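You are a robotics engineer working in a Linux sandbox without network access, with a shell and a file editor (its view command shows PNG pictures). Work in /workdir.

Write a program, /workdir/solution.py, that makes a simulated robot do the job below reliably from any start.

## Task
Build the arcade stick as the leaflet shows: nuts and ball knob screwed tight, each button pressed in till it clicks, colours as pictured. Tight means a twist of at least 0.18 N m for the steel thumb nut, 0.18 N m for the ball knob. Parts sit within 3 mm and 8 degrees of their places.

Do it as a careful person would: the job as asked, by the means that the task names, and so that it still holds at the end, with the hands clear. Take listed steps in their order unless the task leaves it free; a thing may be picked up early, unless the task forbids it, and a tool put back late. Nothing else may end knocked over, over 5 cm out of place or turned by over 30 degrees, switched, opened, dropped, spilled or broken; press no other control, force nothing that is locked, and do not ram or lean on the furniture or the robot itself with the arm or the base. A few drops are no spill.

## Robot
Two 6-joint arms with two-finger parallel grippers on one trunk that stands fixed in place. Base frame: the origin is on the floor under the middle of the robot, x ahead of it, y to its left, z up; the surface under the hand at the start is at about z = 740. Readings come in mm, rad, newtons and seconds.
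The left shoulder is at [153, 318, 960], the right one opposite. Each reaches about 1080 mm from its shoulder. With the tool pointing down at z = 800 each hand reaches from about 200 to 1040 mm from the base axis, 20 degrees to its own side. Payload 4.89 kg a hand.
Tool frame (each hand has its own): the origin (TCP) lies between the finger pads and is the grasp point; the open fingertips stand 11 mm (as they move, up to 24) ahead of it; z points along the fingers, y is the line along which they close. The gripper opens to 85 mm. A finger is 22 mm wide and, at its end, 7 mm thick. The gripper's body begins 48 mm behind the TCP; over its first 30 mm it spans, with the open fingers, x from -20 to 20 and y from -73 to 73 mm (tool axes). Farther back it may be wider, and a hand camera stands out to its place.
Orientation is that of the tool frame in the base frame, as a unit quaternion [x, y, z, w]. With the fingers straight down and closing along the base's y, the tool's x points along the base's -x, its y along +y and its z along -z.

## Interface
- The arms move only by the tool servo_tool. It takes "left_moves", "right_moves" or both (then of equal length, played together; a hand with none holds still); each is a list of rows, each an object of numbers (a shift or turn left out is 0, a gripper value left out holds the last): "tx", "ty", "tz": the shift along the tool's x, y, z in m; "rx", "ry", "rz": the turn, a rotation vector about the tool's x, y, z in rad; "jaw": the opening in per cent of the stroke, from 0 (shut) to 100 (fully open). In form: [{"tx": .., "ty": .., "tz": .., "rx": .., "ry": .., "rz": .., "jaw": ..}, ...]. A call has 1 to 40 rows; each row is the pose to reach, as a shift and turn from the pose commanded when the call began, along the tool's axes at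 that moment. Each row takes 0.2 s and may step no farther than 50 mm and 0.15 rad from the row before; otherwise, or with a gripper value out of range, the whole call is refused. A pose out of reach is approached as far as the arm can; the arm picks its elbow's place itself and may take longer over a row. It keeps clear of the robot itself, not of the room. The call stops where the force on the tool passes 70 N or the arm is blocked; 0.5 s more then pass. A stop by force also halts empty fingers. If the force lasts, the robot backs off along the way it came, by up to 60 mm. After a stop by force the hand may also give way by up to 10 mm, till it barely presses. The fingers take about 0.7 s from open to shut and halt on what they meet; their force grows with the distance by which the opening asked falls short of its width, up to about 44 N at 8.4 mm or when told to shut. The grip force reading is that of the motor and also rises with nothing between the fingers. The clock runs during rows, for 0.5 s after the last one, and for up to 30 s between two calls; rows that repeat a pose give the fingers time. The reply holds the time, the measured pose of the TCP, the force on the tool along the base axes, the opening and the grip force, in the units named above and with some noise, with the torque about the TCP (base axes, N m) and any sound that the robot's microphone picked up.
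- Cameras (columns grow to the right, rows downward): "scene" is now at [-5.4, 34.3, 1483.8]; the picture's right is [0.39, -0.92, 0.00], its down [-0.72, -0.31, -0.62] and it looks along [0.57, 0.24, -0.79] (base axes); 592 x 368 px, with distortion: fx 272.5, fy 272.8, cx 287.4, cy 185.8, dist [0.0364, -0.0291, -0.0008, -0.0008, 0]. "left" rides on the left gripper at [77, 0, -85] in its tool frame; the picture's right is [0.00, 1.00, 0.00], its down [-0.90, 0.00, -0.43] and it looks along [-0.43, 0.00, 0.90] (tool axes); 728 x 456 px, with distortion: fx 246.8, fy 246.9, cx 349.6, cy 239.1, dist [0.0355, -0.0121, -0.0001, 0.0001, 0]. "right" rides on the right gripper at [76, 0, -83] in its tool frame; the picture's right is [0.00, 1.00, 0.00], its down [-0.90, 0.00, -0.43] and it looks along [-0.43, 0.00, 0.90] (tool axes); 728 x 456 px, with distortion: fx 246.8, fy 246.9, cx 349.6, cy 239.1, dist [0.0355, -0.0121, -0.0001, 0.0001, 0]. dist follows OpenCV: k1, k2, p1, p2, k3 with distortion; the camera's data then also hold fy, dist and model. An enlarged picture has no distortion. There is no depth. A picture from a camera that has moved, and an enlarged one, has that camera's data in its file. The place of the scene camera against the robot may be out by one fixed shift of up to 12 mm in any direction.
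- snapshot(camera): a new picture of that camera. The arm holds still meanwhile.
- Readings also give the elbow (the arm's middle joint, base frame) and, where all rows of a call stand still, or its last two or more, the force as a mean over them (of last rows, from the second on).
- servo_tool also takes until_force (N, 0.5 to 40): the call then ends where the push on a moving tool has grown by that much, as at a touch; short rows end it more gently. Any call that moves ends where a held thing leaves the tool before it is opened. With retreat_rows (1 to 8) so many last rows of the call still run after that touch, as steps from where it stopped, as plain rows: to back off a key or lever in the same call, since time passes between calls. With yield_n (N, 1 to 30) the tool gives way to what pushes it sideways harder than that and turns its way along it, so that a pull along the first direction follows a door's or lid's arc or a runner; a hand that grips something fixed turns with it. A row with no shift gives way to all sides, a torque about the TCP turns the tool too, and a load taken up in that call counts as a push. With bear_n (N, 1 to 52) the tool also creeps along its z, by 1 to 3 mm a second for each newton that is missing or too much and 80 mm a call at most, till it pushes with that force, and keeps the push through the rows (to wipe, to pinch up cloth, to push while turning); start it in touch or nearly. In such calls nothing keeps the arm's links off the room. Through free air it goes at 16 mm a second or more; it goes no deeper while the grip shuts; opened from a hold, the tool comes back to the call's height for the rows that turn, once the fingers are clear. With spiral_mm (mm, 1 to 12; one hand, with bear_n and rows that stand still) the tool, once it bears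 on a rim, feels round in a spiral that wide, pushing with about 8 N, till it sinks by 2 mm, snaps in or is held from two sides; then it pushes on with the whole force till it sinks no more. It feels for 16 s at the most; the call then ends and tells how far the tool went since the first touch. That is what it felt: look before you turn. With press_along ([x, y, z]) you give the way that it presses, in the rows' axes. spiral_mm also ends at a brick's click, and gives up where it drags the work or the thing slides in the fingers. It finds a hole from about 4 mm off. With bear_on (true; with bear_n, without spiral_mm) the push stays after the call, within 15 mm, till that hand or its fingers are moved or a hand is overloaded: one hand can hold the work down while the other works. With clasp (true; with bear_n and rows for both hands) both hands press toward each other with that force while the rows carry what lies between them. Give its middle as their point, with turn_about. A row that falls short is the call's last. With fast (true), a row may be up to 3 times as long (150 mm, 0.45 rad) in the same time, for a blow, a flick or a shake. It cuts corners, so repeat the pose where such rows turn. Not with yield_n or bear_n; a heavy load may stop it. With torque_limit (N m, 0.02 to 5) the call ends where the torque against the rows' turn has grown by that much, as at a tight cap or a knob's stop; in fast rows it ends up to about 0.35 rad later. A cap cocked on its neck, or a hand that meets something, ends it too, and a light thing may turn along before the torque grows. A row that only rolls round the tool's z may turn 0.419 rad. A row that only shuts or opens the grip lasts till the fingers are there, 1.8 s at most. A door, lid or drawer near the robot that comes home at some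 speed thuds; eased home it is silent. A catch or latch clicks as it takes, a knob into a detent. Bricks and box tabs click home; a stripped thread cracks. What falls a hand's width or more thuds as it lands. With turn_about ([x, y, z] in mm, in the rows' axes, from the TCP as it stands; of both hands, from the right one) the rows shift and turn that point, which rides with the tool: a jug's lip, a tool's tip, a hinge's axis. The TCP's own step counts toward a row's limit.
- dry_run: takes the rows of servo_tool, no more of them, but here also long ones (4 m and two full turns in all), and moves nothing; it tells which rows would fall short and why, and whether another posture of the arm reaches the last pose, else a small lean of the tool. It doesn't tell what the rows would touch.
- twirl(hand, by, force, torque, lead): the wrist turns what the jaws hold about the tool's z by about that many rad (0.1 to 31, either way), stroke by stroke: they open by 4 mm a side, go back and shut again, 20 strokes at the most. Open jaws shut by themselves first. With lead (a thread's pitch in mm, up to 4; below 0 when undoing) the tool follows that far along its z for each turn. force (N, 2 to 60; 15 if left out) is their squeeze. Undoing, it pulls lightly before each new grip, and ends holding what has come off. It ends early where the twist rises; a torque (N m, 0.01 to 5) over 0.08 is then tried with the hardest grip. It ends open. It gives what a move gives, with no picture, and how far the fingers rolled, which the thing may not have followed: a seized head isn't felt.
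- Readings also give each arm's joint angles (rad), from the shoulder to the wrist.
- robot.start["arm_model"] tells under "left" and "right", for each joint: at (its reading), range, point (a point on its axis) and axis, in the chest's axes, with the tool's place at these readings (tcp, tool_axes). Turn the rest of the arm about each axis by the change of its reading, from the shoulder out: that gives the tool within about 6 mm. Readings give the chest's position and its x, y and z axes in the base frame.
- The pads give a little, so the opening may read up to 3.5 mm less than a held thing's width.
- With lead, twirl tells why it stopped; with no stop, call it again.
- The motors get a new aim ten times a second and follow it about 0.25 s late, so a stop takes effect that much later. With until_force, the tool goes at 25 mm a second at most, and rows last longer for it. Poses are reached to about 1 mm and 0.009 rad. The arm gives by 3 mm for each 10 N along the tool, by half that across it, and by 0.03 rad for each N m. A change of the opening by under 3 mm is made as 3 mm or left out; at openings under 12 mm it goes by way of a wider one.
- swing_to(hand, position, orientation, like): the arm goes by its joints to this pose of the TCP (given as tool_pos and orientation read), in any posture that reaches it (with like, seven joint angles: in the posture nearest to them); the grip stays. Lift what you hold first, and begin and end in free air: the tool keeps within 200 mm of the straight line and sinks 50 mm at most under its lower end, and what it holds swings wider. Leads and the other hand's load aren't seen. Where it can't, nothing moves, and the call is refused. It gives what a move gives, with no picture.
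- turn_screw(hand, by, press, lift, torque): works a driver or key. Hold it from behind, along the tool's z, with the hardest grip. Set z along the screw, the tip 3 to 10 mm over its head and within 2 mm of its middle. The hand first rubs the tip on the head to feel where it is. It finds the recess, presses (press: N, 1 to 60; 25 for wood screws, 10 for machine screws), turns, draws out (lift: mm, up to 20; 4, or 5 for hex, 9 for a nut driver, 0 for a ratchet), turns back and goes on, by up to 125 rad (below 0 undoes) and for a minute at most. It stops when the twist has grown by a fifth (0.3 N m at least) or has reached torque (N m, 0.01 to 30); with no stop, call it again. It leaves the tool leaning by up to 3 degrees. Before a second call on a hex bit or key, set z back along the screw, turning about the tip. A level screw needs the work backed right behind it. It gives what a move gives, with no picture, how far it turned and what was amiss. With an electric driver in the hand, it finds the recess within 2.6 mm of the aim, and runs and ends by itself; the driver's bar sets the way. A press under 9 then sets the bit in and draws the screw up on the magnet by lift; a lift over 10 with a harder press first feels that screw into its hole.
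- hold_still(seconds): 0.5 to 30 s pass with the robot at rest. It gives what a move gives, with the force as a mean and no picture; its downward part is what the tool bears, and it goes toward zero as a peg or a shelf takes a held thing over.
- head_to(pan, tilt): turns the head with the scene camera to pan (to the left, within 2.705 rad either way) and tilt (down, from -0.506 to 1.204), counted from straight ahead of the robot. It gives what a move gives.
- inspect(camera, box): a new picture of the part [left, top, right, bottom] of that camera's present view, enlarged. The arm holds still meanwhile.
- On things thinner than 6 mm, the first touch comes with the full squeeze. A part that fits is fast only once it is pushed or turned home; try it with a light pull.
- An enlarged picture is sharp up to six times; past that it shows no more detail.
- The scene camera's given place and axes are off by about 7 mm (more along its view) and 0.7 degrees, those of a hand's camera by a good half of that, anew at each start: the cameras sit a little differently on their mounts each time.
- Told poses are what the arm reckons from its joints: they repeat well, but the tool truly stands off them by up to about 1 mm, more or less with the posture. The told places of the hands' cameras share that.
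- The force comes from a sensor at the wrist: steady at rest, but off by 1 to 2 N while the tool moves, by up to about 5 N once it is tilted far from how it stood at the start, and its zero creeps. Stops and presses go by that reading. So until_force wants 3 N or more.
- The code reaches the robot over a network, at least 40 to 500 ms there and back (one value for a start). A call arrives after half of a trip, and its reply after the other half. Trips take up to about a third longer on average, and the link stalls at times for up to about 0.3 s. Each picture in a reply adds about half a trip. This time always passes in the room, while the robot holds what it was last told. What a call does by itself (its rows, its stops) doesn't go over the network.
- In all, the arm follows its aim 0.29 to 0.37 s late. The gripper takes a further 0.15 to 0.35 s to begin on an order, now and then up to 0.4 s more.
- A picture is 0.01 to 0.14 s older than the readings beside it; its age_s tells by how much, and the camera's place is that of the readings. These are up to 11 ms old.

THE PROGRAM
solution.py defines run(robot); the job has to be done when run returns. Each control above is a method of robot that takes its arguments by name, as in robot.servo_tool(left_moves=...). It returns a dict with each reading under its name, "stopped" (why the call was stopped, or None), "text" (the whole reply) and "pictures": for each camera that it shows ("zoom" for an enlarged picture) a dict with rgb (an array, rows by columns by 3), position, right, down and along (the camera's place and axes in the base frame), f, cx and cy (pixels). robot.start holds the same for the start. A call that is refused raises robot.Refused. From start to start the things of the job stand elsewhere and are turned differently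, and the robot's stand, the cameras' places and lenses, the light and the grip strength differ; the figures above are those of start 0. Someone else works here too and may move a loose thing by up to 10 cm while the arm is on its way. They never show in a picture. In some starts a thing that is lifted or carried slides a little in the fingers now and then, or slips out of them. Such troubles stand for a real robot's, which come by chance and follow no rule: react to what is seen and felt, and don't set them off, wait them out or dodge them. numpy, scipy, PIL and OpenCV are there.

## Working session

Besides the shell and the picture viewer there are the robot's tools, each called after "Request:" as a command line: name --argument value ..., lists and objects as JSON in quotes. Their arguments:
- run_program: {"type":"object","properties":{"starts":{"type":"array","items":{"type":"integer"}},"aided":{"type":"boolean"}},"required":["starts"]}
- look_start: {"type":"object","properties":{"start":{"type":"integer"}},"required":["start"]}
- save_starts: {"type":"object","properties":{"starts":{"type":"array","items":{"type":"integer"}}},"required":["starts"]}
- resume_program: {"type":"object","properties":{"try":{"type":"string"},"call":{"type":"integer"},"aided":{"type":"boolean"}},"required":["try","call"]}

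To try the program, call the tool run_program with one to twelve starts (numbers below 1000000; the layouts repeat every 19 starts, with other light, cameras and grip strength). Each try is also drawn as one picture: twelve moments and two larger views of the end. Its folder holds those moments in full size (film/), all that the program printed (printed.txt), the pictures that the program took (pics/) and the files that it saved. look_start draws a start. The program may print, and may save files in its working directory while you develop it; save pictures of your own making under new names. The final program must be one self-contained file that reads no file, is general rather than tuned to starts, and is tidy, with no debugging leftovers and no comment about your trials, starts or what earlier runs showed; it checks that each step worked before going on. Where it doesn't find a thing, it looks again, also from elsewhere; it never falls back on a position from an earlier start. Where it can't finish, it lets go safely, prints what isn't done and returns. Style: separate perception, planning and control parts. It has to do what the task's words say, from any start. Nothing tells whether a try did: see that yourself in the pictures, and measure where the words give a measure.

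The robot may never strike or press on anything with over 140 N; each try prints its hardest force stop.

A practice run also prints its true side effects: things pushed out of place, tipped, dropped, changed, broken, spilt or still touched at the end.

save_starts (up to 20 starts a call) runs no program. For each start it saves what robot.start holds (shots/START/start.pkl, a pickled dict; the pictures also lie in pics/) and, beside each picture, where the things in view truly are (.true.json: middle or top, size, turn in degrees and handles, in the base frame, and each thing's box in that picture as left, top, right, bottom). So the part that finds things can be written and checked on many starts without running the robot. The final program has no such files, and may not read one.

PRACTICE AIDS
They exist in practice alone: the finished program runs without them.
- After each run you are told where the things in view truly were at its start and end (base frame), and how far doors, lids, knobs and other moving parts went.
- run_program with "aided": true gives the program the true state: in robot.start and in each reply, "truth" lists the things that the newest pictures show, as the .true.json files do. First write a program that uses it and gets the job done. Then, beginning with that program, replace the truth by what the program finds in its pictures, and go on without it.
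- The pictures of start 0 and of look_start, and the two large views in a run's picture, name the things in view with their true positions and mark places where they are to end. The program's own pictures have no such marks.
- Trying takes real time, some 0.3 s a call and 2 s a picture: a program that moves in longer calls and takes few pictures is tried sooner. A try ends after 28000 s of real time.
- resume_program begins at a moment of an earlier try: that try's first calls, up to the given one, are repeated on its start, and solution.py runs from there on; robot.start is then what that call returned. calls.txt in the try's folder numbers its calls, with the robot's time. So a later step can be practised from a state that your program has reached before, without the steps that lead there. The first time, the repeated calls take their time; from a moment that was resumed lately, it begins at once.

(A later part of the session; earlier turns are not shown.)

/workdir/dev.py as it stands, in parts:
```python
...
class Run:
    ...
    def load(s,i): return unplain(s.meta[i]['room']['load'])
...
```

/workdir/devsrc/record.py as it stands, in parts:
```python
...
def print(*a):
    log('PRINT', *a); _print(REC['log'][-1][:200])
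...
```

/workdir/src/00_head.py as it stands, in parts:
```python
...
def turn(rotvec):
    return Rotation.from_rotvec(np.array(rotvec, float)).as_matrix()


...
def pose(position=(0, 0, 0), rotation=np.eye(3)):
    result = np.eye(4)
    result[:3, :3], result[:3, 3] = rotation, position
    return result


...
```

```bash
cd /workdir; grep -n -B2 -A8 "left the" runs/012_start{0,1,3,7,10,11,12}/log.txt | cut -c1-260 | head -120
```

```text
runs/012_start0/log.txt-62-[492 s c119 p30] feel ([747.1 716.7 789.9] 5)  -> 0.62 at [747.4 717.3 789.9] F[-0.1  0.   0.3] w31.1 q-1.11   
runs/012_start0/log.txt-63-[494 s c120 p30] set_opening (9.70)  -> None at [747.5 717.3 789.8] F[-0.2  0.3  0.4] w14.8 q-1.11   
runs/012_start0/log.txt:64:[497 s c122 p30]     stopped in row 8 (left hand): the held thing left the tool; the commanded pose is now the measured one
runs/012_start0/log.txt:65:[497 s c122 p30] set_in (<place shaft sleeve -92.00 -5.00>) RAISED Trouble('stopped in row 8 (left hand): the held thing left the tool; the commanded pose is now the measured one')
runs/012_start0/log.txt:66:[497 s c122 p30] PRINT shaft sleeve: stopped in row 8 (left hand): the held thing left the tool; the commanded pose is now the measured one
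runs/012_start0/log.txt-67-[499 s c123 p30] set_opening (28.70)  -> None at [580.7 589.8 877.6] F[-0.2  0.3  0.5] w29.1 q-1.89   
runs/012_start0/log.txt-68-[499 s c123 p30] recover ()  -> None  
runs/012_start0/log.txt-69-[500 s c125 p31] examine (<shaft sleeve [581.1 590.  766.6] t0 s0.00 tr0.00> [-0.  0.  1.])  -> (. (<dust washer [607.  668.6 765.3] t0 s0.95 tr0.98> <shaft sleeve [655.5 625.9 759. ] t88 s0.86 tr0.79>))  
runs/012_start0/log.txt-70-[502 s c127 p32] examine (<shaft sleeve [655.5 625.9 759. ] t88 s0.86 tr0.00> [-0.  0.  1.])  -> (. (<dust washer [607.9 669.2 765.5] t0 s0.87 tr0.89> <shaft sleeve [656.1 626.3 758.8] t90 s0.93 tr0.87>))  
runs/012_start0/log.txt-71-[502 s c127 p32] locate (shaft sleeve)  -> (<shaft sleeve [656.1 626.3 758.8] t90 s0.93 tr0.87> .)  cpu 1.4
runs/012_start0/log.txt-72-[502 s c127 p32] pick ([666.6 580.1 892.3] <shaft sleeve [656.1 626.3 758.8] t90 s0.93 tr0.87> <place shaft sleeve -92.00 -5.00>)  -> <grip w14.7 o31 lean30 c4.4 put0>  
runs/012_start0/log.txt-73-[513 s c131 p33] second_look (<shaft sleeve [656.1 626.3 758.8] t90 s0.93 tr0.87> .)  -> <shaft sleeve [656.2 626.3 758.1] t89 s0.92 tr0.87>  
runs/012_start0/log.txt-74-[513 s c131 p33] pick ([697.7 621.3 822.2] <shaft sleeve [656.2 626.3 758.1] t89 s0.92 tr0.87> <place shaft sleeve -92.00 -5.00>)  -> <grip w14.7 o31 lean29 c4.1 put0>  
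--
runs/012_start3/log.txt-21-[119 s c56 p21] feel ([524.3 701.9 768.8] 5)  -> 0.22 at [524.5 701.9 768.8] F[-0.5  0.6  0.2] w41.6 q2.35   
runs/012_start3/log.txt-22-[122 s c57 p21] set_opening (20.50)  -> None at [524.6 701.9 768.9] F[-0.5  0.7  0. ] w26.0 q2.35   
runs/012_start3/log.txt:23:[123 s c58 p21]     stopped in row 2 (left hand): the held thing left the tool; the commanded pose is now the measured one
runs/012_start3/log.txt:24:[123 s c58 p21] PRINT thumb nut: stopped in row 2 (left hand): the held thing left the tool; the commanded pose is now the measured one
runs/012_start3/log.txt-25-[124 s c59 p21] set_opening (39.50)  -> None at [524.7 702.1 846.8] F[-0.3  0.2 -0.3] w39.2 q2.35   
runs/012_start3/log.txt-26-[124 s c59 p21] recover ()  -> None  
runs/012_start3/log.txt-27-[127 s c61 p22] examine (<thumb nut [744.6 821.5 747.4] t0 s0.72 tr0.00> [-0.  0.  1.])  -> (. (<thumb nut [744.6 821.5 747.3] t0 s0.78 tr0.78>))  
runs/012_start3/log.txt-28-[127 s c61 p22] locate (thumb nut)  -> (<thumb nut [744.6 821.5 747.3] t0 s0.78 tr0.78> .)  
runs/012_start3/log.txt-29-[127 s c61 p22] pick ([697.6 822.1 880.5] <thumb nut [744.6 821.5 747.3] t0 s0.78 tr0.78> <place thumb nut -92.00 -51.00>)  -> <grip w25.5 o42 lean0 c0.1 putNone>  
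runs/012_start3/log.txt-30-[131 s c63 p23] second_look (<thumb nut [744.6 821.5 747.3] t0 s0.78 tr0.78> .)  -> <thumb nut [744.5 821.5 747.3] t0 s0.77 tr0.78>  
runs/012_start3/log.txt-31-[131 s c63 p23] pick ([744.2 820.7 819. ] <thumb nut [744.5 821.5 747.3] t0 s0.77 tr0.78> <place thumb nut -92.00 -51.00>)  -> <grip w25.5 o42 lean0 c0.0 putNone>  
runs/012_start3/log.txt-32-[137 s c65 p23] feel ([744.5 821.5 768.8] 5)  -> 0.26 at [744.6 821.3 768.8] F[-0.3  0.8  0.3] w41.1 q1.39   
runs/012_start3/log.txt-33-[139 s c66 p23] set_opening (20.50)  -> None at [744.6 821.3 768.9] F[-0.3  0.8  0.3] w25.5 q1.39   
runs/012_start3/log.txt-34-[145 s c68 p23]     heard: thud
runs/012_start3/log.txt:35:[145 s c68 p23]     stopped in row 18 (left hand): the held thing left the tool; the commanded pose is now the measured one
runs/012_start3/log.txt:36:[145 s c68 p23] set_in (<place thumb nut -92.00 -51.00>) RAISED Trouble('stopped in row 18 (left hand): the held thing left the tool; the commanded pose is now the measured one')
runs/012_start3/log.txt:37:[145 s c68 p23] PRINT thumb nut: stopped in row 18 (left hand): the held thing left the tool; the commanded pose is now the measured one
runs/012_start3/log.txt-38-[147 s c69 p23] set_opening (39.50)  -> None at [629.3 599.1 906.1] F[ 0.   1.1 -0.3] w40.0 q-0.42   
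runs/012_start3/log.txt-39-[147 s c69 p23] recover ()  -> None  
runs/012_start3/log.txt-40-[148 s c71 p24] examine (<thumb nut [629.8 599.1 759.4] t0 s0.00 tr0.00> [-0.  0.  1.])  -> (. (<thumb nut [631.7 574.6 759.3] t180 s0.78 tr0.68> <ball knob [616.9 543.3 766.6] t0 s0.90 tr0.92> <dust washer [670.  668.1 765.3] t0 s0.
runs/012_start3/log.txt-41-[148 s c71 p24] locate (thumb nut)  -> (<thumb nut [631.7 574.6 759.3] t180 s0.78 tr0.68> .)  
runs/012_start3/log.txt-42-[148 s c71 p24] pick ([675.7 604.2 892.3] <thumb nut [631.7 574.6 759.3] t180 s0.78 tr0.68> <place thumb nut -92.00 -51.00>)  -> <grip w25.5 o42 lean45 c4.5 put90>  cpu 3.3
runs/012_start3/log.txt-43-[157 s c73 p25] second_look (<thumb nut [631.7 574.6 759.3] t180 s0.78 tr0.68> .)  -> <thumb nut [632.  575.2 759.1] t180 s0.74 tr0.68>  
runs/012_start3/log.txt-44-[157 s c73 p25] pick ([626.9 624.6 811.8] <thumb nut [632.  575.2 759.1] t180 s0.74 tr0.68> <place thumb nut -92.00 -51.00>) RAISED Trouble('the thumb nut lies where the fingers cannot take it')
runs/012_start3/log.txt-45-[157 s c73 p25] PRINT thumb nut: the thumb nut lies where the fingers cannot take it
--
runs/012_start10/log.txt-52-[338 s c101 p29] feel ([564.9 824.8 768.8] 5)  -> 0.30 at [564.9 825.1 768.9] F[0.6 0.2 0.4] w41.5 q-0.10   
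runs/012_start10/log.txt-53-[340 s c102 p29] set_opening (20.50)  -> None at [564.9 825.1 768.8] F[0.1 0.  1.1] w25.2 q-0.09   
runs/012_start10/log.txt:54:[341 s c103 p29]     stopped in row 2 (left hand): the held thing left the tool; the commanded pose is now the measured one
runs/012_start10/log.txt:55:[341 s c103 p29] PRINT thumb nut: stopped in row 2 (left hand): the held thing left the tool; the commanded pose is now the measured one
runs/012_start10/log.txt-56-[343 s c104 p29] set_opening (39.50)  -> None at [564.7 824.2 846.8] F[-0.1  0.5  0.8] w39.5 q-0.09   
runs/012_start10/log.txt-57-[343 s c104 p29] recover ()  -> None  
runs/012_start10/log.txt-58-[344 s c106 p30] examine (<thumb nut [564.6 823.9 747.4] t0 s0.00 tr0.00> [-0.  0.  1.])  -> (. ())  
runs/012_start10/log.txt-59-[349 s c108 p31] examine (<blue button [615.7 140.  759.3] t51 s0.72 tr0.00> [-0.  0.  1.])  -> (. (<red button [612.3 240.2 754.5] t0 s0.85 tr0.87> <green button [676.7 241.6 766.4] t0 s0.83 tr0.84> <yellow button [625.5  66.1 754.
runs/012_start10/log.txt-60-[395 s c136 p45] survey ((-200 -500) (200 480) [-0.  -0.3  0.9])  -> None lever0 thumb1 shaft1 dust 1 ball 1 white3 blue 2 red b2 yello2 green2 somet0 cpu 10.6
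runs/012_start10/log.txt-61-[399 s c138 p46] examine (<thumb nut [657.5 919.4 747.4] t0 s0.83 tr0.00> [-0.  -0.3  0.9])  -> (. (<thumb nut [658.  921.3 747.4] t0 s0.69 tr0.70>))  
runs/012_start10/log.txt-62-[399 s c138 p46] locate (thumb nut)  -> (<thumb nut [658.  921.3 747.4] t0 s0.69 tr0.70> .)  cpu 11.8
runs/012_start10/log.txt-63-[399 s c138 p46] pick ([703.6 870.8 871.4] <thumb nut [658.  921.3 747.4] t0 s0.69 tr0.70> <place thumb nut -92.00 41.00>)  -> <grip w25.5 o42 lean0 c0.1 putNone>  
--
runs/012_start12/log.txt-268-[1177 s c372 p75] feel ([949.8  26.4 774.8] 5)  -> 0.56 at [949.5  26.6 775.3] F[-1.1 -0.2  0.1] w49.6 q0.28   
runs/012_start12/log.txt-269-[1178 s c373 p75] set_opening (28.20)  -> None at [949.6  26.7 775.1] F[ 0.3 -0.5  1.4] w33.3 q0.28   
runs/012_start12/log.txt:270:[1181 s c375 p75]     stopped in row 1 (left hand): the held thing left the tool; the commanded pose is now the measured one
runs/012_start12/log.txt:271:[1181 s c375 p75] put_down (0) RAISED Trouble('stopped in row 1 (left hand): the held thing left the tool; the commanded pose is now the measured one')
runs/012_start12/log.txt:272:[1181 s c375 p75] PRINT green button: stopped in row 1 (left hand): the held thing left the tool; the commanded pose is now the measured one
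runs/012_start12/log.txt-273-[1183 s c376 p75] set_opening (47.20)  -> None at [938.6  28.  852.9] F[0.  0.4 1. ] w47.7 q0.27   
runs/012_start12/log.txt-274-[1183 s c376 p75] recover ()  -> None  
runs/012_start12/log.txt-275-[1186 s c378 p76] examine (<green button [946.8  27.7 754.5] t0 s0.00 tr0.00> [-0.  0.  1.])  -> (. (<green button [989.6  26.7 755.5] t84 s0.91 tr0.84>))  
runs/012_start12/log.txt-276-[1190 s c380 p77] examine (<green button [989.6  26.7 755.5] t84 s0.91 tr0.00> [-0.  0.  1.])  -> (. (<green button [989.9  26.8 755.6] t83 s0.75 tr0.71>))  
runs/012_start12/log.txt-277-[1190 s c380 p77] locate (green button)  -> (<green button [989.9  26.8 755.6] t83 s0.75 tr0.71> .)  
runs/012_start12/log.txt-278-[1190 s c380 p77] pick ([938.   67.6 880.2] <green button [989.9  26.8 755.6] t83 s0.75 tr0.71> <place green button -8.00 -42.00>)  -> <grip w33.2 o49 lean37 c1.4 put84>  
runs/012_start12/log.txt-279-[1197 s c383 p78] second_look (<green button [989.9  26.8 755.6] t83 s0.75 tr0.71> .)  -> <green button [990.1  26.6 755.2] t83 s0.74 tr0.71>  
runs/012_start12/log.txt-280-[1197 s c383 p78] pick ([957.9  26.  810. ] <green button [990.1  26.6 755.2] t83 s0.74 tr0.71> <place green button -8.00 -42.00>)  -> <grip w33.2 o49 lean37 c1.2 put84>  
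```

```bash
cd /workdir; python3 tools_truth.py 2>/dev/null | head -80; sed -n 1,40p tools_truth.py
```

```text
== 0 [483.8, 627.3, 1021.3] [560.9, -1.5, 1050.2] [0.401, 0.906] [0.1, 0.2, 960.0]
   arcade stick c [464, 452, 780] 12 3 [300.0, 192.0, 66.0] ;   lever unit [450, 671, 776] 89 0 [54.0, 120.0, 72.0] ;   shaft sleeve [747, 717, 767] 20 0  ;   dust washer [607, 669, 765] -90 0  ;   steel thumb nu [692, 789, 759] -143 0  ;   steel thumb nu [519, 619, 759] 94 0  ;   ball knob [730, 534, 768] 36 0  ;   blue arcade bu [646, 35, 766] 79 0  ;   red arcade but [615, -30, 754] -8 0  ;   yellow arcade  [633, 186, 766] 159 0  ;   green arcade b [568, 195, 766] 117 0  ;   green arcade b [519, -42, 754] -141 0  ;   yellow arcade  [714, 115, 766] -11 0  ;   red arcade but [707, 50, 766] 140 0  ;   blue arcade bu [458, 58, 756] -54 84  ;   small white bu [484, 196, 766] -96 0  ;
== 1 [583.1, 468.3, 1083.2] [560.3, -23.3, 1049.6] [0.34, 0.845] [-0.1, -0.0, 960.1]
   arcade stick c [574, 374, 782] 23 2 [300.0, 192.0, 66.0] ;   lever unit [774, 690, 788] -60 0 [54.0, 120.0, 72.0] ;   shaft sleeve [544, 571, 767] -97 0  ;   dust washer [671, 619, 765] -90 0  ;   steel thumb nu [555, 664, 759] -51 0  ;   steel thumb nu [510, 614, 747] 69 0  ;   ball knob [662, 788, 756] -155 0  ;   blue arcade bu [614, 120, 766] 167 0  ;   red arcade but [834, -80, 754] 60 0  ;   yellow arcade  [787, 168, 766] -59 0  ;   green arcade b [506, -60, 754] -95 0  ;   green arcade b [788, 247, 766] 42 0  ;   yellow arcade  [590, -87, 754] 86 0  ;   red arcade but [681, 157, 766] -47 0  ;   blue arcade bu [509, 6, 756] -77 84  ;   small white bu [834, 69, 766] -110 0  ;
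== 2 [480.3, 505.6, 1019.1] [554.7, 77.5, 1040.0] [0.485, 0.881] [0.1, -0.0, 959.9]
   arcade stick c [611, 394, 785] -90 0 [300.0, 192.0, 66.0] ;   lever unit [753, 716, 788] 4 0 [54.0, 120.0, 72.0] ;   shaft sleeve [633, 804, 755] 82 0  ;   dust washer [621, 669, 765] -90 0  ;   steel thumb nu [480, 533, 752] -57 55  ;   steel thumb nu [583, 773, 759] -99 0  ;   ball knob [498, 729, 768] 37 0  ;   blue arcade bu [594, 69, 766] 165 0  ;   red arcade but [451, 319, 754] -10 0  ;   yellow arcade  [740, -40, 754] 6 0  ;   green arcade b [519, 104, 766] -119 0  ;   green arcade b [731, 516, 766] -159 0  ;   yellow arcade  [468, 121, 754] -17 0  ;   red arcade but [528, 213, 766] -88 0  ;   blue arcade bu [474, -17, 754] 129 0  ;   small white bu [586, 180, 766] -95 0  ;
== 3 [445.5, 588.2, 1045.9] [560.6, 2.7, 1019.2] [0.363, 0.829] [-0.0, 0.1, 960.3]
   arcade stick c [571, 387, 782] 9 2 [300.0, 192.0, 66.0] ;   lever unit [745, 657, 788] -156 0 [54.0, 120.0, 72.0] ;   shaft sleeve [527, 603, 755] -116 0  ;   dust washer [671, 669, 765] -90 0  ;   steel thumb nu [745, 822, 747] 113 0  ;   steel thumb nu [525, 702, 747] -145 0  ;   ball knob [618, 543, 768] -99 0  ;   blue arcade bu [711, 97, 766] -104 0  ;   red arcade but [593, 65, 766] 173 0  ;   yellow arcade  [869, 108, 754] 55 0  ;   green arcade b [660, -37, 754] 155 0  ;   green arcade b [776, 161, 766] 106 0  ;   yellow arcade  [526, 219, 754] -108 0  ;   red arcade but [816, -56, 754] -19 0  ;   blue arcade bu [776, 57, 766] 24 0  ;   small white bu [794, 489, 766] 84 0  ;
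== 4 [461.3, 481.0, 1100.9] [473.1, 31.6, 1097.4] [0.559, 0.876] [-0.0, 0.1, 959.9]
   arcade stick c [561, 494, 785] -90 0 [300.0, 192.0, 66.0] ;   lever unit [631, 699, 788] -90 0 [54.0, 120.0, 72.0] ;   shaft sleeve [397, 737, 755] -7 0  ;   dust washer [571, 769, 765] -90 0  ;   steel thumb nu [493, 787, 759] 103 0  ;   steel thumb nu [411, 516, 747] -128 0  ;   ball knob [688, 568, 768] 66 0  ;   blue arcade bu [714, 142, 766] 5 0  ;   red arcade but [418, 453, 754] -87 0  ;   yellow arcade  [444, 325, 766] -169 0  ;   green arcade b [733, 210, 766] 140 0  ;   green arcade b [425, 251, 754] -62 0  ;   yellow arcade  [602, 270, 766] -45 0  ;   red arcade but [492, 243, 766] -168 0  ;   blue arcade bu [421, 86, 754] 84 0  ;   small white bu [472, 153, 766] 116 0  ;
== 5 [510.6, 575.1, 1011.7] [560.7, 4.7, 1072.9] [0.333, 0.918] [0.1, -0.0, 959.9]
   arcade stick c [459, 297, 782] -97 3 [300.0, 192.0, 66.0] ;   lever unit [631, 499, 788] -90 0 [54.0, 120.0, 72.0] ;   shaft sleeve [656, 725, 755] -55 0  ;   dust washer [571, 569, 765] -90 0  ;   steel thumb nu [541, 708, 747] 112 0  ;   steel thumb nu [670, 576, 759] 59 0  ;   ball knob [715, 714, 756] -129 0  ;   blue arcade bu [396, -87, 754] 94 0  ;   red arcade but [474, 22, 766] 147 0  ;   yellow arcade  [648, 37, 766] -153 0  ;   green arcade b [457, 99, 766] -111 0  ;   green arcade b [717, 47, 766] 121 0  ;   yellow arcade  [643, -22, 766] -87 0  ;   red arcade but [634, 102, 766] -23 0  ;   blue arcade bu [589, -142, 754] -14 0  ;   small white bu [558, 24, 766] -93 0  ;
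== 6 [463.7, 415.3, 1074.2] [472.5, 41.6, 1078.0] [0.358, 0.817] [0.2, -0.0, 959.9]
   arcade stick c [579, 401, 780] 163 3 [300.0, 192.0, 66.0] ;   lever unit [823, 394, 788] 9 0 [54.0, 120.0, 72.0] ;   shaft sleeve [665, 585, 767] -79 0  ;   dust washer [721, 669, 765] -90 0  ;   steel thumb nu [835, 723, 759] -114 0  ;   steel thumb nu [656, 623, 759] -82 0  ;   ball knob [716, 827, 756] -24 0  ;   blue arcade bu [851, 80, 766] 28 0  ;   red arcade but [662, 63, 766] 77 0  ;   yellow arcade  [567, 164, 756] -98 84  ;   green arcade b [823, 201, 766] -101 0  ;   green arcade b [629, 159, 766] -67 0  ;   yellow arcade  [789, -44, 754] -14 0  ;   red arcade but [678, -4, 766] 92 0  ;   blue arcade bu [751, 75, 766] 97 0  ;   small white bu [575, 40, 753] 78 84  ;
== 7 [447.4, 427.1, 1104.6] [472.4, -42.4, 1116.9] [0.48, 0.867] [-0.1, 0.0, 960.1]
   arcade stick c [611, 394, 785] -90 0 [300.0, 192.0, 66.0] ;   lever unit [765, 684, 788] 167 0 [54.0, 120.0, 72.0] ;   shaft sleeve [638, 727, 767] 96 0  ;   dust washer [621, 669, 765] -90 0  ;   steel thumb nu [738, 476, 759] -65 0  ;   steel thumb nu [470, 539, 747] -51 0  ;   ball knob [469, 722, 756] -157 0  ;   blue arcade bu [789, 101, 766] -111 0  ;   red arcade but [431, 69, 754] 4 180  ;   yellow arcade  [700, 30, 766] -70 0  ;   green arcade b [674, 191, 766] -33 0  ;   green arcade b [595, 57, 766] -116 0  ;   yellow arcade  [515, 205, 766] 142 0  ;   red arcade but [456, 132, 754] -24 0  ;   blue arcade bu [496, -40, 756] 0 84  ;   small white bu [769, 3, 766] -21 0  ;
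== 8 [548.2, 496.7, 1033.4] [550.3, -101.9, 1103.2] [0.328, 0.77] [-0.0, 0.1, 959.9]
   arcade stick c [761, 344, 785] -90 0 [300.0, 192.0, 66.0] ;   lever unit [930, 604, 788] -95 0 [54.0, 120.0, 72.0] ;   shaft sleeve [889, 761, 755] 75 0  ;   dust washer [771, 619, 765] -90 0  ;   steel thumb nu [873, 728, 759] -117 0  ;   steel thumb nu [898, 419, 759] 125 0  ;   ball knob [777, 806, 756] -74 142  ;   blue arcade bu [617, 91, 754] -119 0  ;   red arcade but [910, 45, 766] 151 0  ;   yellow arcade  [671, 122, 766] -176 0  ;   green arcade b [867, -37, 766] -80 0  ;   green arcade b [612, 331, 756] -88 84  ;   yellow arcade  [748, -79, 754] -61 0  ;   red arcade but [698, 170, 766] -91 0  ;   blue arcade bu [616, 261, 759] -112 45  ;   small white bu [781, 179, 766] 175 0  ;
== 9 [459.0, 501.6, 1061.9] [560.7, 5.9, 1031.5] [0.473, 0.803] [-0.1, -0.0, 960.1]
   arcade stick c [711, 394, 785] -90 0 [300.0, 192.0, 66.0] ;   lever unit [564, 371, 776] 8 0 [54.0, 120.0, 72.0] ;   shaft sleeve [634, 630, 767] -119 0  ;   dust washer [721, 669, 765] -90 0  ;   steel thumb nu [876, 736, 759] -95 0  ;   steel thumb nu [554, 712, 747] 92 0  ;   ball knob [826, 700, 768] -2 0  ;   blue arcade bu [568, 185, 754] -29 0  ;   red arcade but [569, -3, 756] 57 84  ;   yellow arcade  [554, 52, 754] -19 0  ;   green arcade b [757, -27, 754] -3 0  ;   green arcade b [841, 310, 766] -15 0  ;   yellow arcade  [618, 115, 766] 2 0  ;   red arcade but [817, 33, 766] 60 0  ;   blue arcade bu [907, 39, 754] -24 0  ;   small white bu [727, 122, 766] 120 0  ;
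== 10 [499.0, 534.9, 1088.6] [473.8, -21.6, 1110.6] [0.358, 0.82] [-0.0, 0.0, 960.0]
   arcade stick c [625, 457, 782] -48 3 [300.0, 192.0, 66.0] ;   lever unit [807, 895, 776] -105 0 [54.0, 120.0, 72.0] ;   shaft sleeve [918, 746, 767] 38 0  ;   dust washer [771, 719, 765] -90 0  ;   steel thumb nu [894, 601, 759] 175 0  ;   steel thumb nu [926, 837, 759] 169 0  ;   ball knob [594, 667, 756] 98 0  ;   blue arcade bu [616, 139, 759] -148 45  ;   red arcade but [942, 27, 754] -78 0  ;   yellow arcade  [626, 65, 754] -59 0  ;   green arcade b [887, 329, 766] 60 0  ;   green arcade b [678, 241, 766] 61 0  ;   yellow arcade  [749, 206, 766] 21 0  ;   red arcade but [613, 240, 754] 44 0  ;   blue arcade bu [893, 389, 766] -57 0  ;   small white bu [933, 194, 766] 44 0  ;
== 11 [496.8, 576.7, 1023.9] [560.6, 14.0, 1060.7] [0.506, 0.848] [-0.1, -0.1, 960.0]
   arcade stick c [661, 444, 785] -90 0 [300.0, 192.0, 66.0] ;   lever unit [555, 713, 788] 101 0 [54.0, 120.0, 72.0] ;   shaft sleeve [732, 810, 767] -19 0  ;   dust washer [671, 719, 765] -90 0  ;   steel thumb nu [515, 640, 747] -43 0  ;   steel thumb nu [566, 804, 759] -61 0  ;   ball knob [590, 898, 756] -48 163  ;   blue arcade bu [858, 95, 754] -51 0  ;   red arcade but [746, 177, 766] 101 0  ;   yellow arcade  [745, 5, 754] -173 0  ;   green arcade b [524, 278, 754] 98 0  ;   green arcade b [522, 389, 759] 127 24  ;   yellow arcade  [509, 132, 756] 80 84  ;   red arcade but [675, 98, 766] -90 0  ;   blue arcade bu [621, 240, 766] 49 0  ;   small white bu [685, 204, 766] 165 0  ;
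== 12 [575.3, 458.3, 1026.6] [557.1, -64.5, 1054.3] [0.353, 0.815] [-0.1, 0.1, 960.0]
   arcade stick c [649, 345, 781] 29 3 [300.0, 192.0, 66.0] ;   lever unit [902, 776, 776] -167 0 [54.0, 120.0, 72.0] ;   shaft sleeve [843, 634, 767] 1 0  ;   dust washer [771, 619, 765] -90 0  ;   steel thumb nu [680, 560, 759] -22 0  ;   steel thumb nu [898, 519, 759] -127 0  ;   ball knob [642, 571, 768] -109 0  ;   blue arcade bu [802, -73, 754] 84 0  ;   red arcade but [601, 136, 754] 38 0  ;   yellow arcade  [700, 27, 766] 146 0  ;   green arcade b [839, 6, 766] -166 0  ;   green arcade b [958, 26, 754] 95 0  ;   yellow arcade  [890, 279, 766] -19 0  ;   red arcade but [784, 146, 766] -55 0  ;   blue arcade bu [619, -2, 756] 125 84  ;   small white bu [696, 159, 766] -169 0  ;
== 13 [420.2, 553.0, 1069.9] [560.4, -8.8, 1032.2] [0.435, 0.819] [0.1, 0.1, 960.0]
   arcade stick c [711, 344, 785] -90 0 [300.0, 192.0, 66.0] ;   lever unit [617, 646, 788] 179 0 [54.0, 120.0, 72.0] ;   shaft sleeve [815, 683, 767] -71 0  ;   dust washer [721, 619, 765] -90 0  ;   steel thumb nu [813, 640, 759] 114 0  ;   steel thumb nu [752, 754, 752] 34 54  ;   ball knob [864, 585, 768] -92 0  ;   blue arcade bu [815, -2, 766] -174 0  ;   red arcade but [568, 304, 754] -103 0  ;   yellow arcade  [836, 285, 766] 83 0  ;   green arcade b [597, -97, 754] -170 0  ;   green arcade b [600, 27, 766] -180 0  ;   yellow arcade  [843, 403, 766] -147 0  ;   red arcade but [876, 33, 766] 92 0  ;   blue arcade bu [687, -88, 754] -47 0  ;   small white bu [847, 95, 766] 154 0  ;
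== 14 [525.9, 526.7, 1055.8] [558.5, -54.6, 1077.2] [0.225, 0.922] [-0.2, -0.1, 960.0]
   arcade stick c [509, 312, 782] -32 3 [300.0, 192.0, 66.0] ;   lever unit [681, 499, 788] -90 0 [54.0, 120.0, 72.0] ;   shaft sleeve [669, 684, 767] 51 0  ;   dust washer [621, 569, 765] -90 0  ;   steel thumb nu [780, 651, 759] 123 0  ;   steel thumb nu [748, 576, 759] 13 0  ;   ball knob [377, 520, 756] -167 0  ;   blue arcade bu [459, -12, 756] -66 84  ;   red arcade but [649, -156, 754] 162 0  ;   yellow arcade  [466, -78, 754] -107 0  ;   green arcade b [459, 93, 756] -103 84  ;   green arcade b [653, 67, 766] 75 0  ;   yellow arcade  [821, -53, 754] 81 0  ;   red arcade but [627, -82, 766] 137 0  ;   blue arcade bu [788, -102, 766] -161 0  ;   small white bu [728, 363, 766] 178 0  ;
== 15 [631.5, 420.2, 1107.0] [554.3, -84.2, 1089.1] [0.539, 0.665] [-0.1, -0.1, 959.9]
   arcade stick c [542, 405, 779] 176 3 [300.0, 192.0, 66.0] ;   lever unit [563, 590, 782] -126 21 [54.0, 120.0, 72.0] ;   shaft sleeve [843, 689, 767] 93 0  ;   dust washer [721, 569, 765] -90 0  ;   steel thumb nu [842, 350, 759] -97 0  ;   steel thumb nu [719, 394, 759] -63 0  ;   ball knob [721, 711, 756] 169 0  ;   blue arcade bu [687, 186, 766] 20 0  ;   red arcade but [692, 80, 766] -88 0  ;   yellow arcade  [874, -136, 754] -86 0  ;   green arcade b [649, -155, 754] -35 0  ;   green arcade b [827, 120, 766] -35 0  ;   yellow arcade  [576, -45, 754] -14 0  ;   red arcade but [555, 64, 754] 164 0  ;   blue arcade bu [566, 128, 759] -141 45  ;   small white bu [541, 220, 754] -151 0  ;
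== 16 [502.1, 394.5, 1110.9] [559.6, -30.7, 1057.5] [0.312, 0.792] [0.2, -0.0, 960.0]
   arcade stick c [653, 338, 781] 167 2 [300.0, 192.0, 66.0] ;   lever unit [746, 735, 776] 3 0 [54.0, 120.0, 72.0] ;   shaft sleeve [822, 713, 755] -65 0  ;   dust washer [771, 569, 765] -90 0  ;   steel thumb nu [703, 616, 759] -125 0  ;   steel thumb nu [648, 506, 759] -129 0  ;   ball knob [876, 627, 768] -25 0  ;   blue arcade bu [696, 175, 766] 28 0  ;   red arcade but [973, -11, 754] -77 0  ;   yellow arcade  [837, -130, 754] -5 0  ;   green arcade b [624, -41, 754] 35 0  ;   green arcade b [858, 28, 766] 33 0  ;   yellow arcade  [897, 290, 766] -177 0  ;   red arcade but [807, 90, 766] 155 0  ;   blue arcade bu [877, -72, 766] 111 0  ;   small white bu [693, -25, 766] -60 0  ;
== 17 [404.2, 534.1, 1039.3] [473.1, 36.1, 1088.1] [0.384, 0.824] [-0.0, 0.1, 960.0]
   arcade stick c [524, 411, 781] -99 5 [300.0, 192.0, 66.0] ;   lever unit [788, 825, 776] -9 0 [54.0, 120.0, 72.0] ;   shaft sleeve [703, 781, 767] -179 0  ;   dust washer [671, 669, 765] -90 0  ;   steel thumb nu [823, 737, 759] 37 0  ;   steel thumb nu [724, 527, 759] -177 0  ;   ball knob [588, 843, 756] 172 116  ;   blue arcade bu [492, 81, 754] 73 0  ;   red arcade but [755, 465, 766] -20 0  ;   yellow arcade  [707, 177, 766] -111 0  ;   green arcade b [685, 288, 766] -137 0  ;   green arcade b [523, -5, 754] 126 0  ;   yellow arcade  [638, 152, 766] -111 0  ;   red arcade but [865, 39, 754] -38 0  ;   blue arcade bu [800, -21, 754] -116 0  ;   small white bu [567, 52, 766] 166 0  ;
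== 18 [408.2, 570.8, 1052.4] [469.3, 70.7, 1089.1] [0.536, 0.841] [0.0, 0.1, 960.0]
   arcade stick c [589, 505, 782] -177 1 [300.0, 192.0, 66.0] ;   lever unit [731, 699, 788] -90 0 [54.0, 120.0, 72.0] ;   shaft sleeve [778, 826, 767] -19 0  ;   dust washer [671, 769, 765] -90 0  ;   steel thumb nu [528, 731, 747] 18 0  ;   steel thumb nu [662, 838, 759] -30 0  ;   ball knob [509, 635, 756] 119 0  ;   blue arcade bu [549, 123, 766] 8 0  ;   red arcade but [686, 61, 754] -103 0  ;   yellow arcade  [571, 305, 766] -47 0  ;   green arcade b [610, 49, 754] -4 0  ;   green arcade b [791, 59, 754] -89 0  ;   yellow arcade  [701, 251, 766] -176 0  ;   red arcade but [509, 136, 754] -111 0  ;   blue arcade bu [728, 177, 766] 15 0  ;   small white bu [524, 239, 754] -138 0  ;
import json,glob
def things(s):
    out=[]
    for c in ['scene','left','right']:
        for t in json.load(open(f'/workdir/shots/{s}/pics/000_{c}.true.json'))['things']:
            if not any(o['name']==t['name'] and o['centre']==t['centre'] for o in out): out.append(t)
    return out
if __name__=='__main__':
    import pickle
    for s in range(19):
        d=pickle.load(open(f'/workdir/shots/{s}/start.pkl','rb'))
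        print('==',s,d['left_tool_pos'],d['right_tool_pos'],d['head pan, tilt'],d['chest position'])
        for t in things(s):
            print('  ',t['name'][:14],[int(x) for x in t['centre']],int(t['yaw']),t['tilt'], t['size'] if 'case' in t['name'] or 'lever' in t['name'] else '', {k:v for k,v in t.items() if k not in('name','centre','yaw','tilt','size','box','foot_top_z')} or '',end=';')
        print()
```

```bash
cd /workdir; cat tmp/b2.py | head -40; grep -c find_case_again runs/012_*/log.txt; cat > tmp/c1.py <<'E'
import pickle,glob,collections,re
seen=collections.Counter()
for f in sorted(glob.glob('runs/012_*/rec.pkl')):
    r=pickle.load(open(f,'rb'))
    cs=[t['centre'] for m in r['views'] for t in (m['truth'] or []) if 'case' in t['name']]
    import numpy as np
    cs=np.array(cs); print(f,len(r['calls']),np.ptp(cs,axis=0).round(1))
    for n,kw,rep in r['calls']:
        for l in rep['text'].splitlines():
            if not re.match(r'(left_|right_|clock|chest|head pan|fingers rolled|strokes|truth)',l): seen[n+': '+re.sub(r'[-\d.]+','N',l)[:260]]+=1
for k,v in seen.most_common(50): print(v,k)
E
python3 tmp/c1.py
```

```text
exec(open('/workdir/dev.py').read())
_m=match_pattern; M=[]
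def match_pattern(*a):
    r=_m(*a); M.append(round(r[1],2)); return r
for n,c in pickle.load(open("tmp/boards.pkl","rb"))[9:]:
    r=Run(n); v=r.view(0,False); t=time.time(); case=find_case(v); b=find_board(v,r.meta[-1]["room"]["case"] if case is None else case); t=time.time()-t
    V=[r.view(i,True) for i in range(7)]; case=r.meta[9]['room']['case'] if len(r.meta)>9 else r.meta[-1]['room']['case']
    for w in V: w.screens=[(case,CASE.box-[[0,0,15],[0,0,1]])]
    b2=refine_board(V,b)
    print(n,M[-2:],b[:3,3]-c,round(yaw_of(b)/DEG),b2[:3,3]-c,round(yaw_of(b2)/DEG,2),round(support_of(BOARD,b2,V,1.0),2),round(support_of(BOARD,shifted(b2,[20,20,0]),V,1.0),2),round(t,1))
runs/012_start0/log.txt:0
runs/012_start1/log.txt:0
runs/012_start10/log.txt:0
runs/012_start11/log.txt:0
runs/012_start12/log.txt:0
runs/012_start2/log.txt:0
runs/012_start3/log.txt:0
runs/012_start5/log.txt:0
runs/012_start7/log.txt:0
runs/012_start8/log.txt:0
runs/012_start9/log.txt:0
runs/012_start0/rec.pkl 297 [1. 0. 0.]
runs/012_start1/rec.pkl 454 [1. 0. 0.]
runs/012_start10/rec.pkl 148 [0. 0. 0.]
runs/012_start11/rec.pkl 212 [0. 0. 0.]
runs/012_start12/rec.pkl 498 [1. 0. 0.]
runs/012_start2/rec.pkl 461 [1. 0. 0.]
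runs/012_start3/rec.pkl 81 [0. 0. 0.]
runs/012_start5/rec.pkl 462 [1. 0. 0.]
runs/012_start7/rec.pkl 436 [1. 0. 0.]
runs/012_start8/rec.pkl 1600 [0. 0. 0.]
runs/012_start9/rec.pkl 1337 [0. 0. 0.]
4110 servo_tool: left joints allow a turn about the tool's z of: [N, N]
1796 inspect: N times; it has an f, cx and cy of its own
878 servo_tool: stops so far: N, the hardest at N N
562 servo_tool: left hand out of reach, approached as far as the arm can: row N (row N: the arm would meet the robot's body; short by N mm and N rad)
263 servo_tool: hardest press of base, trunk or arm so far: N N
116 servo_tool: stopped in row N (left hand): the force on the tool changed by as much as was asked; the commanded pose now lies on the row's line, as far along as the tool got
67 servo_tool: stopped in row N (left hand): the force on the tool passed its limit at N N (the readings are from after the stop); the commanded pose is now the measured one
53 servo_tool: heard: snap
25 servo_tool: the left wrist leant on something, up to N N
21 twirl: stopped: the twist at the wrist rose to the torque asked for
13 servo_tool: the left tool went since the first touch: [N, N, N]
13 servo_tool: stopped in row N (left hand): the arm was blocked (hand on something outside); the commanded pose is now the measured one
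11 servo_tool: right joints allow a turn about the tool's z of: [N, N]
11 servo_tool: stopped in row N (left hand): the arm was blocked; the commanded pose is now the measured one
10 servo_tool: stopped in row N (left hand): it sank and bears again, or is held from two sides; the commanded pose is now the measured one
6 twirl: stopped: the jaws are shut, and hold nothing
5 servo_tool: stopped in row N (left hand): the held thing left the tool; the commanded pose is now the measured one
4 servo_tool: the left forearm leant on something, up to N N
3 servo_tool: stopped in row N (left hand): the arm was blocked (forearm on something outside); the commanded pose is now the measured one
1 servo_tool: heard: thud
```

```bash
cd /workdir; cat > tmp/c2.py <<'E'
exec(open('/workdir/dev.py').read())
import re
for s in (8,9):
    r=Run(f'012_start{s}'); calls=[c for c in r.rec['calls'] if c[0]=='servo_tool' and 'left_moves' in c[1]]
    P=lambda rep: pose(rep['left_tool_pos'],Rotation.from_quat(rep['left_orientation']).as_matrix())
    n=0
    for a,b in zip(calls,calls[1:]):
        if 'out of reach' in a[2]['text'] and not b[2]['stopped'] :
            row=b[1]['left_moves'][-1]; st=pose([1000*row.get(k,0) for k in ('tx','ty','tz')],turn([row.get(k,0) for k in ('rx','ry','rz')]))
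            print(s,re.findall(r'out of reach.*',a[2]['text'])[0][-90:],'| next miss',(P(a[2])@st)[:3,3]-P(b[2])[:3,3],'out of reach' in b[2]['text'], P(a[2])[:3,3]); n+=1
            if n>12: break
for s in (0,1,2,3,5,7,10,11,12):
    r=Run(f'012_start{s}'); print(s,[ (i,re.findall(r'out of reach.*',c[2]['text'])[0][-110:]) for i,c in enumerate(r.rec['calls']) if 'out of reach' in c[2]['text']][:3])
print(r.rec['calls'][60][2].keys())
E
python3 tmp/c2.py
```

```text
8 rm can: row 12 (row 12: the arm would meet the robot's body; short by 26.0 mm and 0.0 rad) | next miss [ -0.38   0.63 -20.54] True [110.1 174.  837.7]
8  arm can: row 1 (row 1: the arm would meet the robot's body; short by 20.0 mm and 0.0 rad) | next miss [ -0.28   0.53 -20.54] True [110.3 173.8 832.8]
8  arm can: row 1 (row 1: the arm would meet the robot's body; short by 21.0 mm and 0.0 rad) | next miss [ -0.28   0.53 -20.54] True [110.2 173.9 832.8]
8  arm can: row 1 (row 1: the arm would meet the robot's body; short by 21.0 mm and 0.0 rad) | next miss [-0.49  0.5  -0.11] False [110.2 173.9 832.8]
8 rm can: row 2 (row 2: the arm would meet the robot's body; short by 11.0 mm and 0.017 rad) | next miss [-5.59 -9.25  0.78] True [254.7 357.1 870.5]
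8 rm can: row 1 (row 1: the arm would meet the robot's body; short by 11.0 mm and 0.017 rad) | next miss [-5.59 -9.25  0.78] True [254.8 357.  870.6]
8 rm can: row 1 (row 1: the arm would meet the robot's body; short by 11.0 mm and 0.017 rad) | next miss [-5.59 -9.25  0.78] True [254.8 357.  870.6]
8 rm can: row 1 (row 1: the arm would meet the robot's body; short by 11.0 mm and 0.017 rad) | next miss [-0.35  0.05  0.2 ] False [254.8 357.  870.6]
8 arm can: row 9 (row 9: the arm would meet the robot's body; short by 12.0 mm and 0.14 rad) | next miss [ -2.56 -12.12   0.69] True [284.8 425.  880.9]
8  arm can: row 1 (row 1: the arm would meet the robot's body; short by 6.0 mm and 0.07 rad) | next miss [ -2.66 -12.12   0.69] True [284.8 425.  880.9]
8  arm can: row 1 (row 1: the arm would meet the robot's body; short by 6.0 mm and 0.07 rad) | next miss [ -2.66 -12.12   0.69] True [284.9 425.  880.9]
8  arm can: row 1 (row 1: the arm would meet the robot's body; short by 6.0 mm and 0.07 rad) | next miss [-0.09 -0.84 -0.32] False [284.9 425.  880.9]
8 arm can: row 2 (row 2: the arm would meet the robot's body; short by 7.0 mm and 0.017 rad) | next miss [ 0.33 -0.64 -0.5 ] False [203.3 562.6 873.9]
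9 rm can: row 3 (row 3: the arm would meet the robot's body; short by 21.0 mm and 0.052 rad) | next miss [ -8.96 -19.84  -1.08] True [242.9 452.7 879.2]
9 rm can: row 1 (row 1: the arm would meet the robot's body; short by 22.0 mm and 0.052 rad) | next miss [ -8.96 -19.84  -1.08] True [243.  452.7 879.2]
9 rm can: row 1 (row 1: the arm would meet the robot's body; short by 22.0 mm and 0.052 rad) | next miss [ -8.96 -19.84  -1.08] True [243.  452.7 879.2]
9 rm can: row 1 (row 1: the arm would meet the robot's body; short by 22.0 mm and 0.052 rad) | next miss [0.87 0.31 0.61] False [243.  452.7 879.2]
9 arm can: row 3 (row 3: the arm would meet the robot's body; short by 17.0 mm and 0.07 rad) | next miss [ -1.42 -17.31   3.19] True [246.9 373.9 879.6]
9 arm can: row 1 (row 1: the arm would meet the robot's body; short by 18.0 mm and 0.07 rad) | next miss [ -1.52 -17.31   3.19] True [247.  373.9 879.6]
9 arm can: row 1 (row 1: the arm would meet the robot's body; short by 18.0 mm and 0.07 rad) | next miss [ -1.42 -17.31   3.29] True [247.1 373.9 879.6]
9 arm can: row 1 (row 1: the arm would meet the robot's body; short by 18.0 mm and 0.07 rad) | next miss [-26.31 -72.22  -0.4 ] True [247.  373.9 879.5]
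9 arm can: row 1 (row 1: the arm would meet the robot's body; short by 11.0 mm and 0.07 rad) | next miss [-26.31 -72.32  -0.3 ] True [246.6 372.4 880.7]
9 rm can: row 1 (row 1: the arm would meet the robot's body; short by 13.0 mm and 0.087 rad) | next miss [-26.31 -72.32  -0.3 ] True [246.6 372.5 880.6]
9 rm can: row 1 (row 1: the arm would meet the robot's body; short by 13.0 mm and 0.087 rad) | next miss [-26.31 -72.32  -0.3 ] True [246.6 372.5 880.6]
9 rm can: row 1 (row 1: the arm would meet the robot's body; short by 13.0 mm and 0.087 rad) | next miss [ 0.4  -0.37  0.61] False [246.6 372.5 880.6]
9 e arm can: row 2 (row 2: the arm would meet the robot's body; short by 6.0 mm and 0.0 rad) | next miss [-0.11 -0.07  0.14] False [258.  357.7 878.1]
0 []
1 []
2 []
3 []
5 []
7 []
10 []
11 []
12 []
dict_keys(['stopped', 'text', '1.79 times; it has an f, cx and cy of its own'])
```

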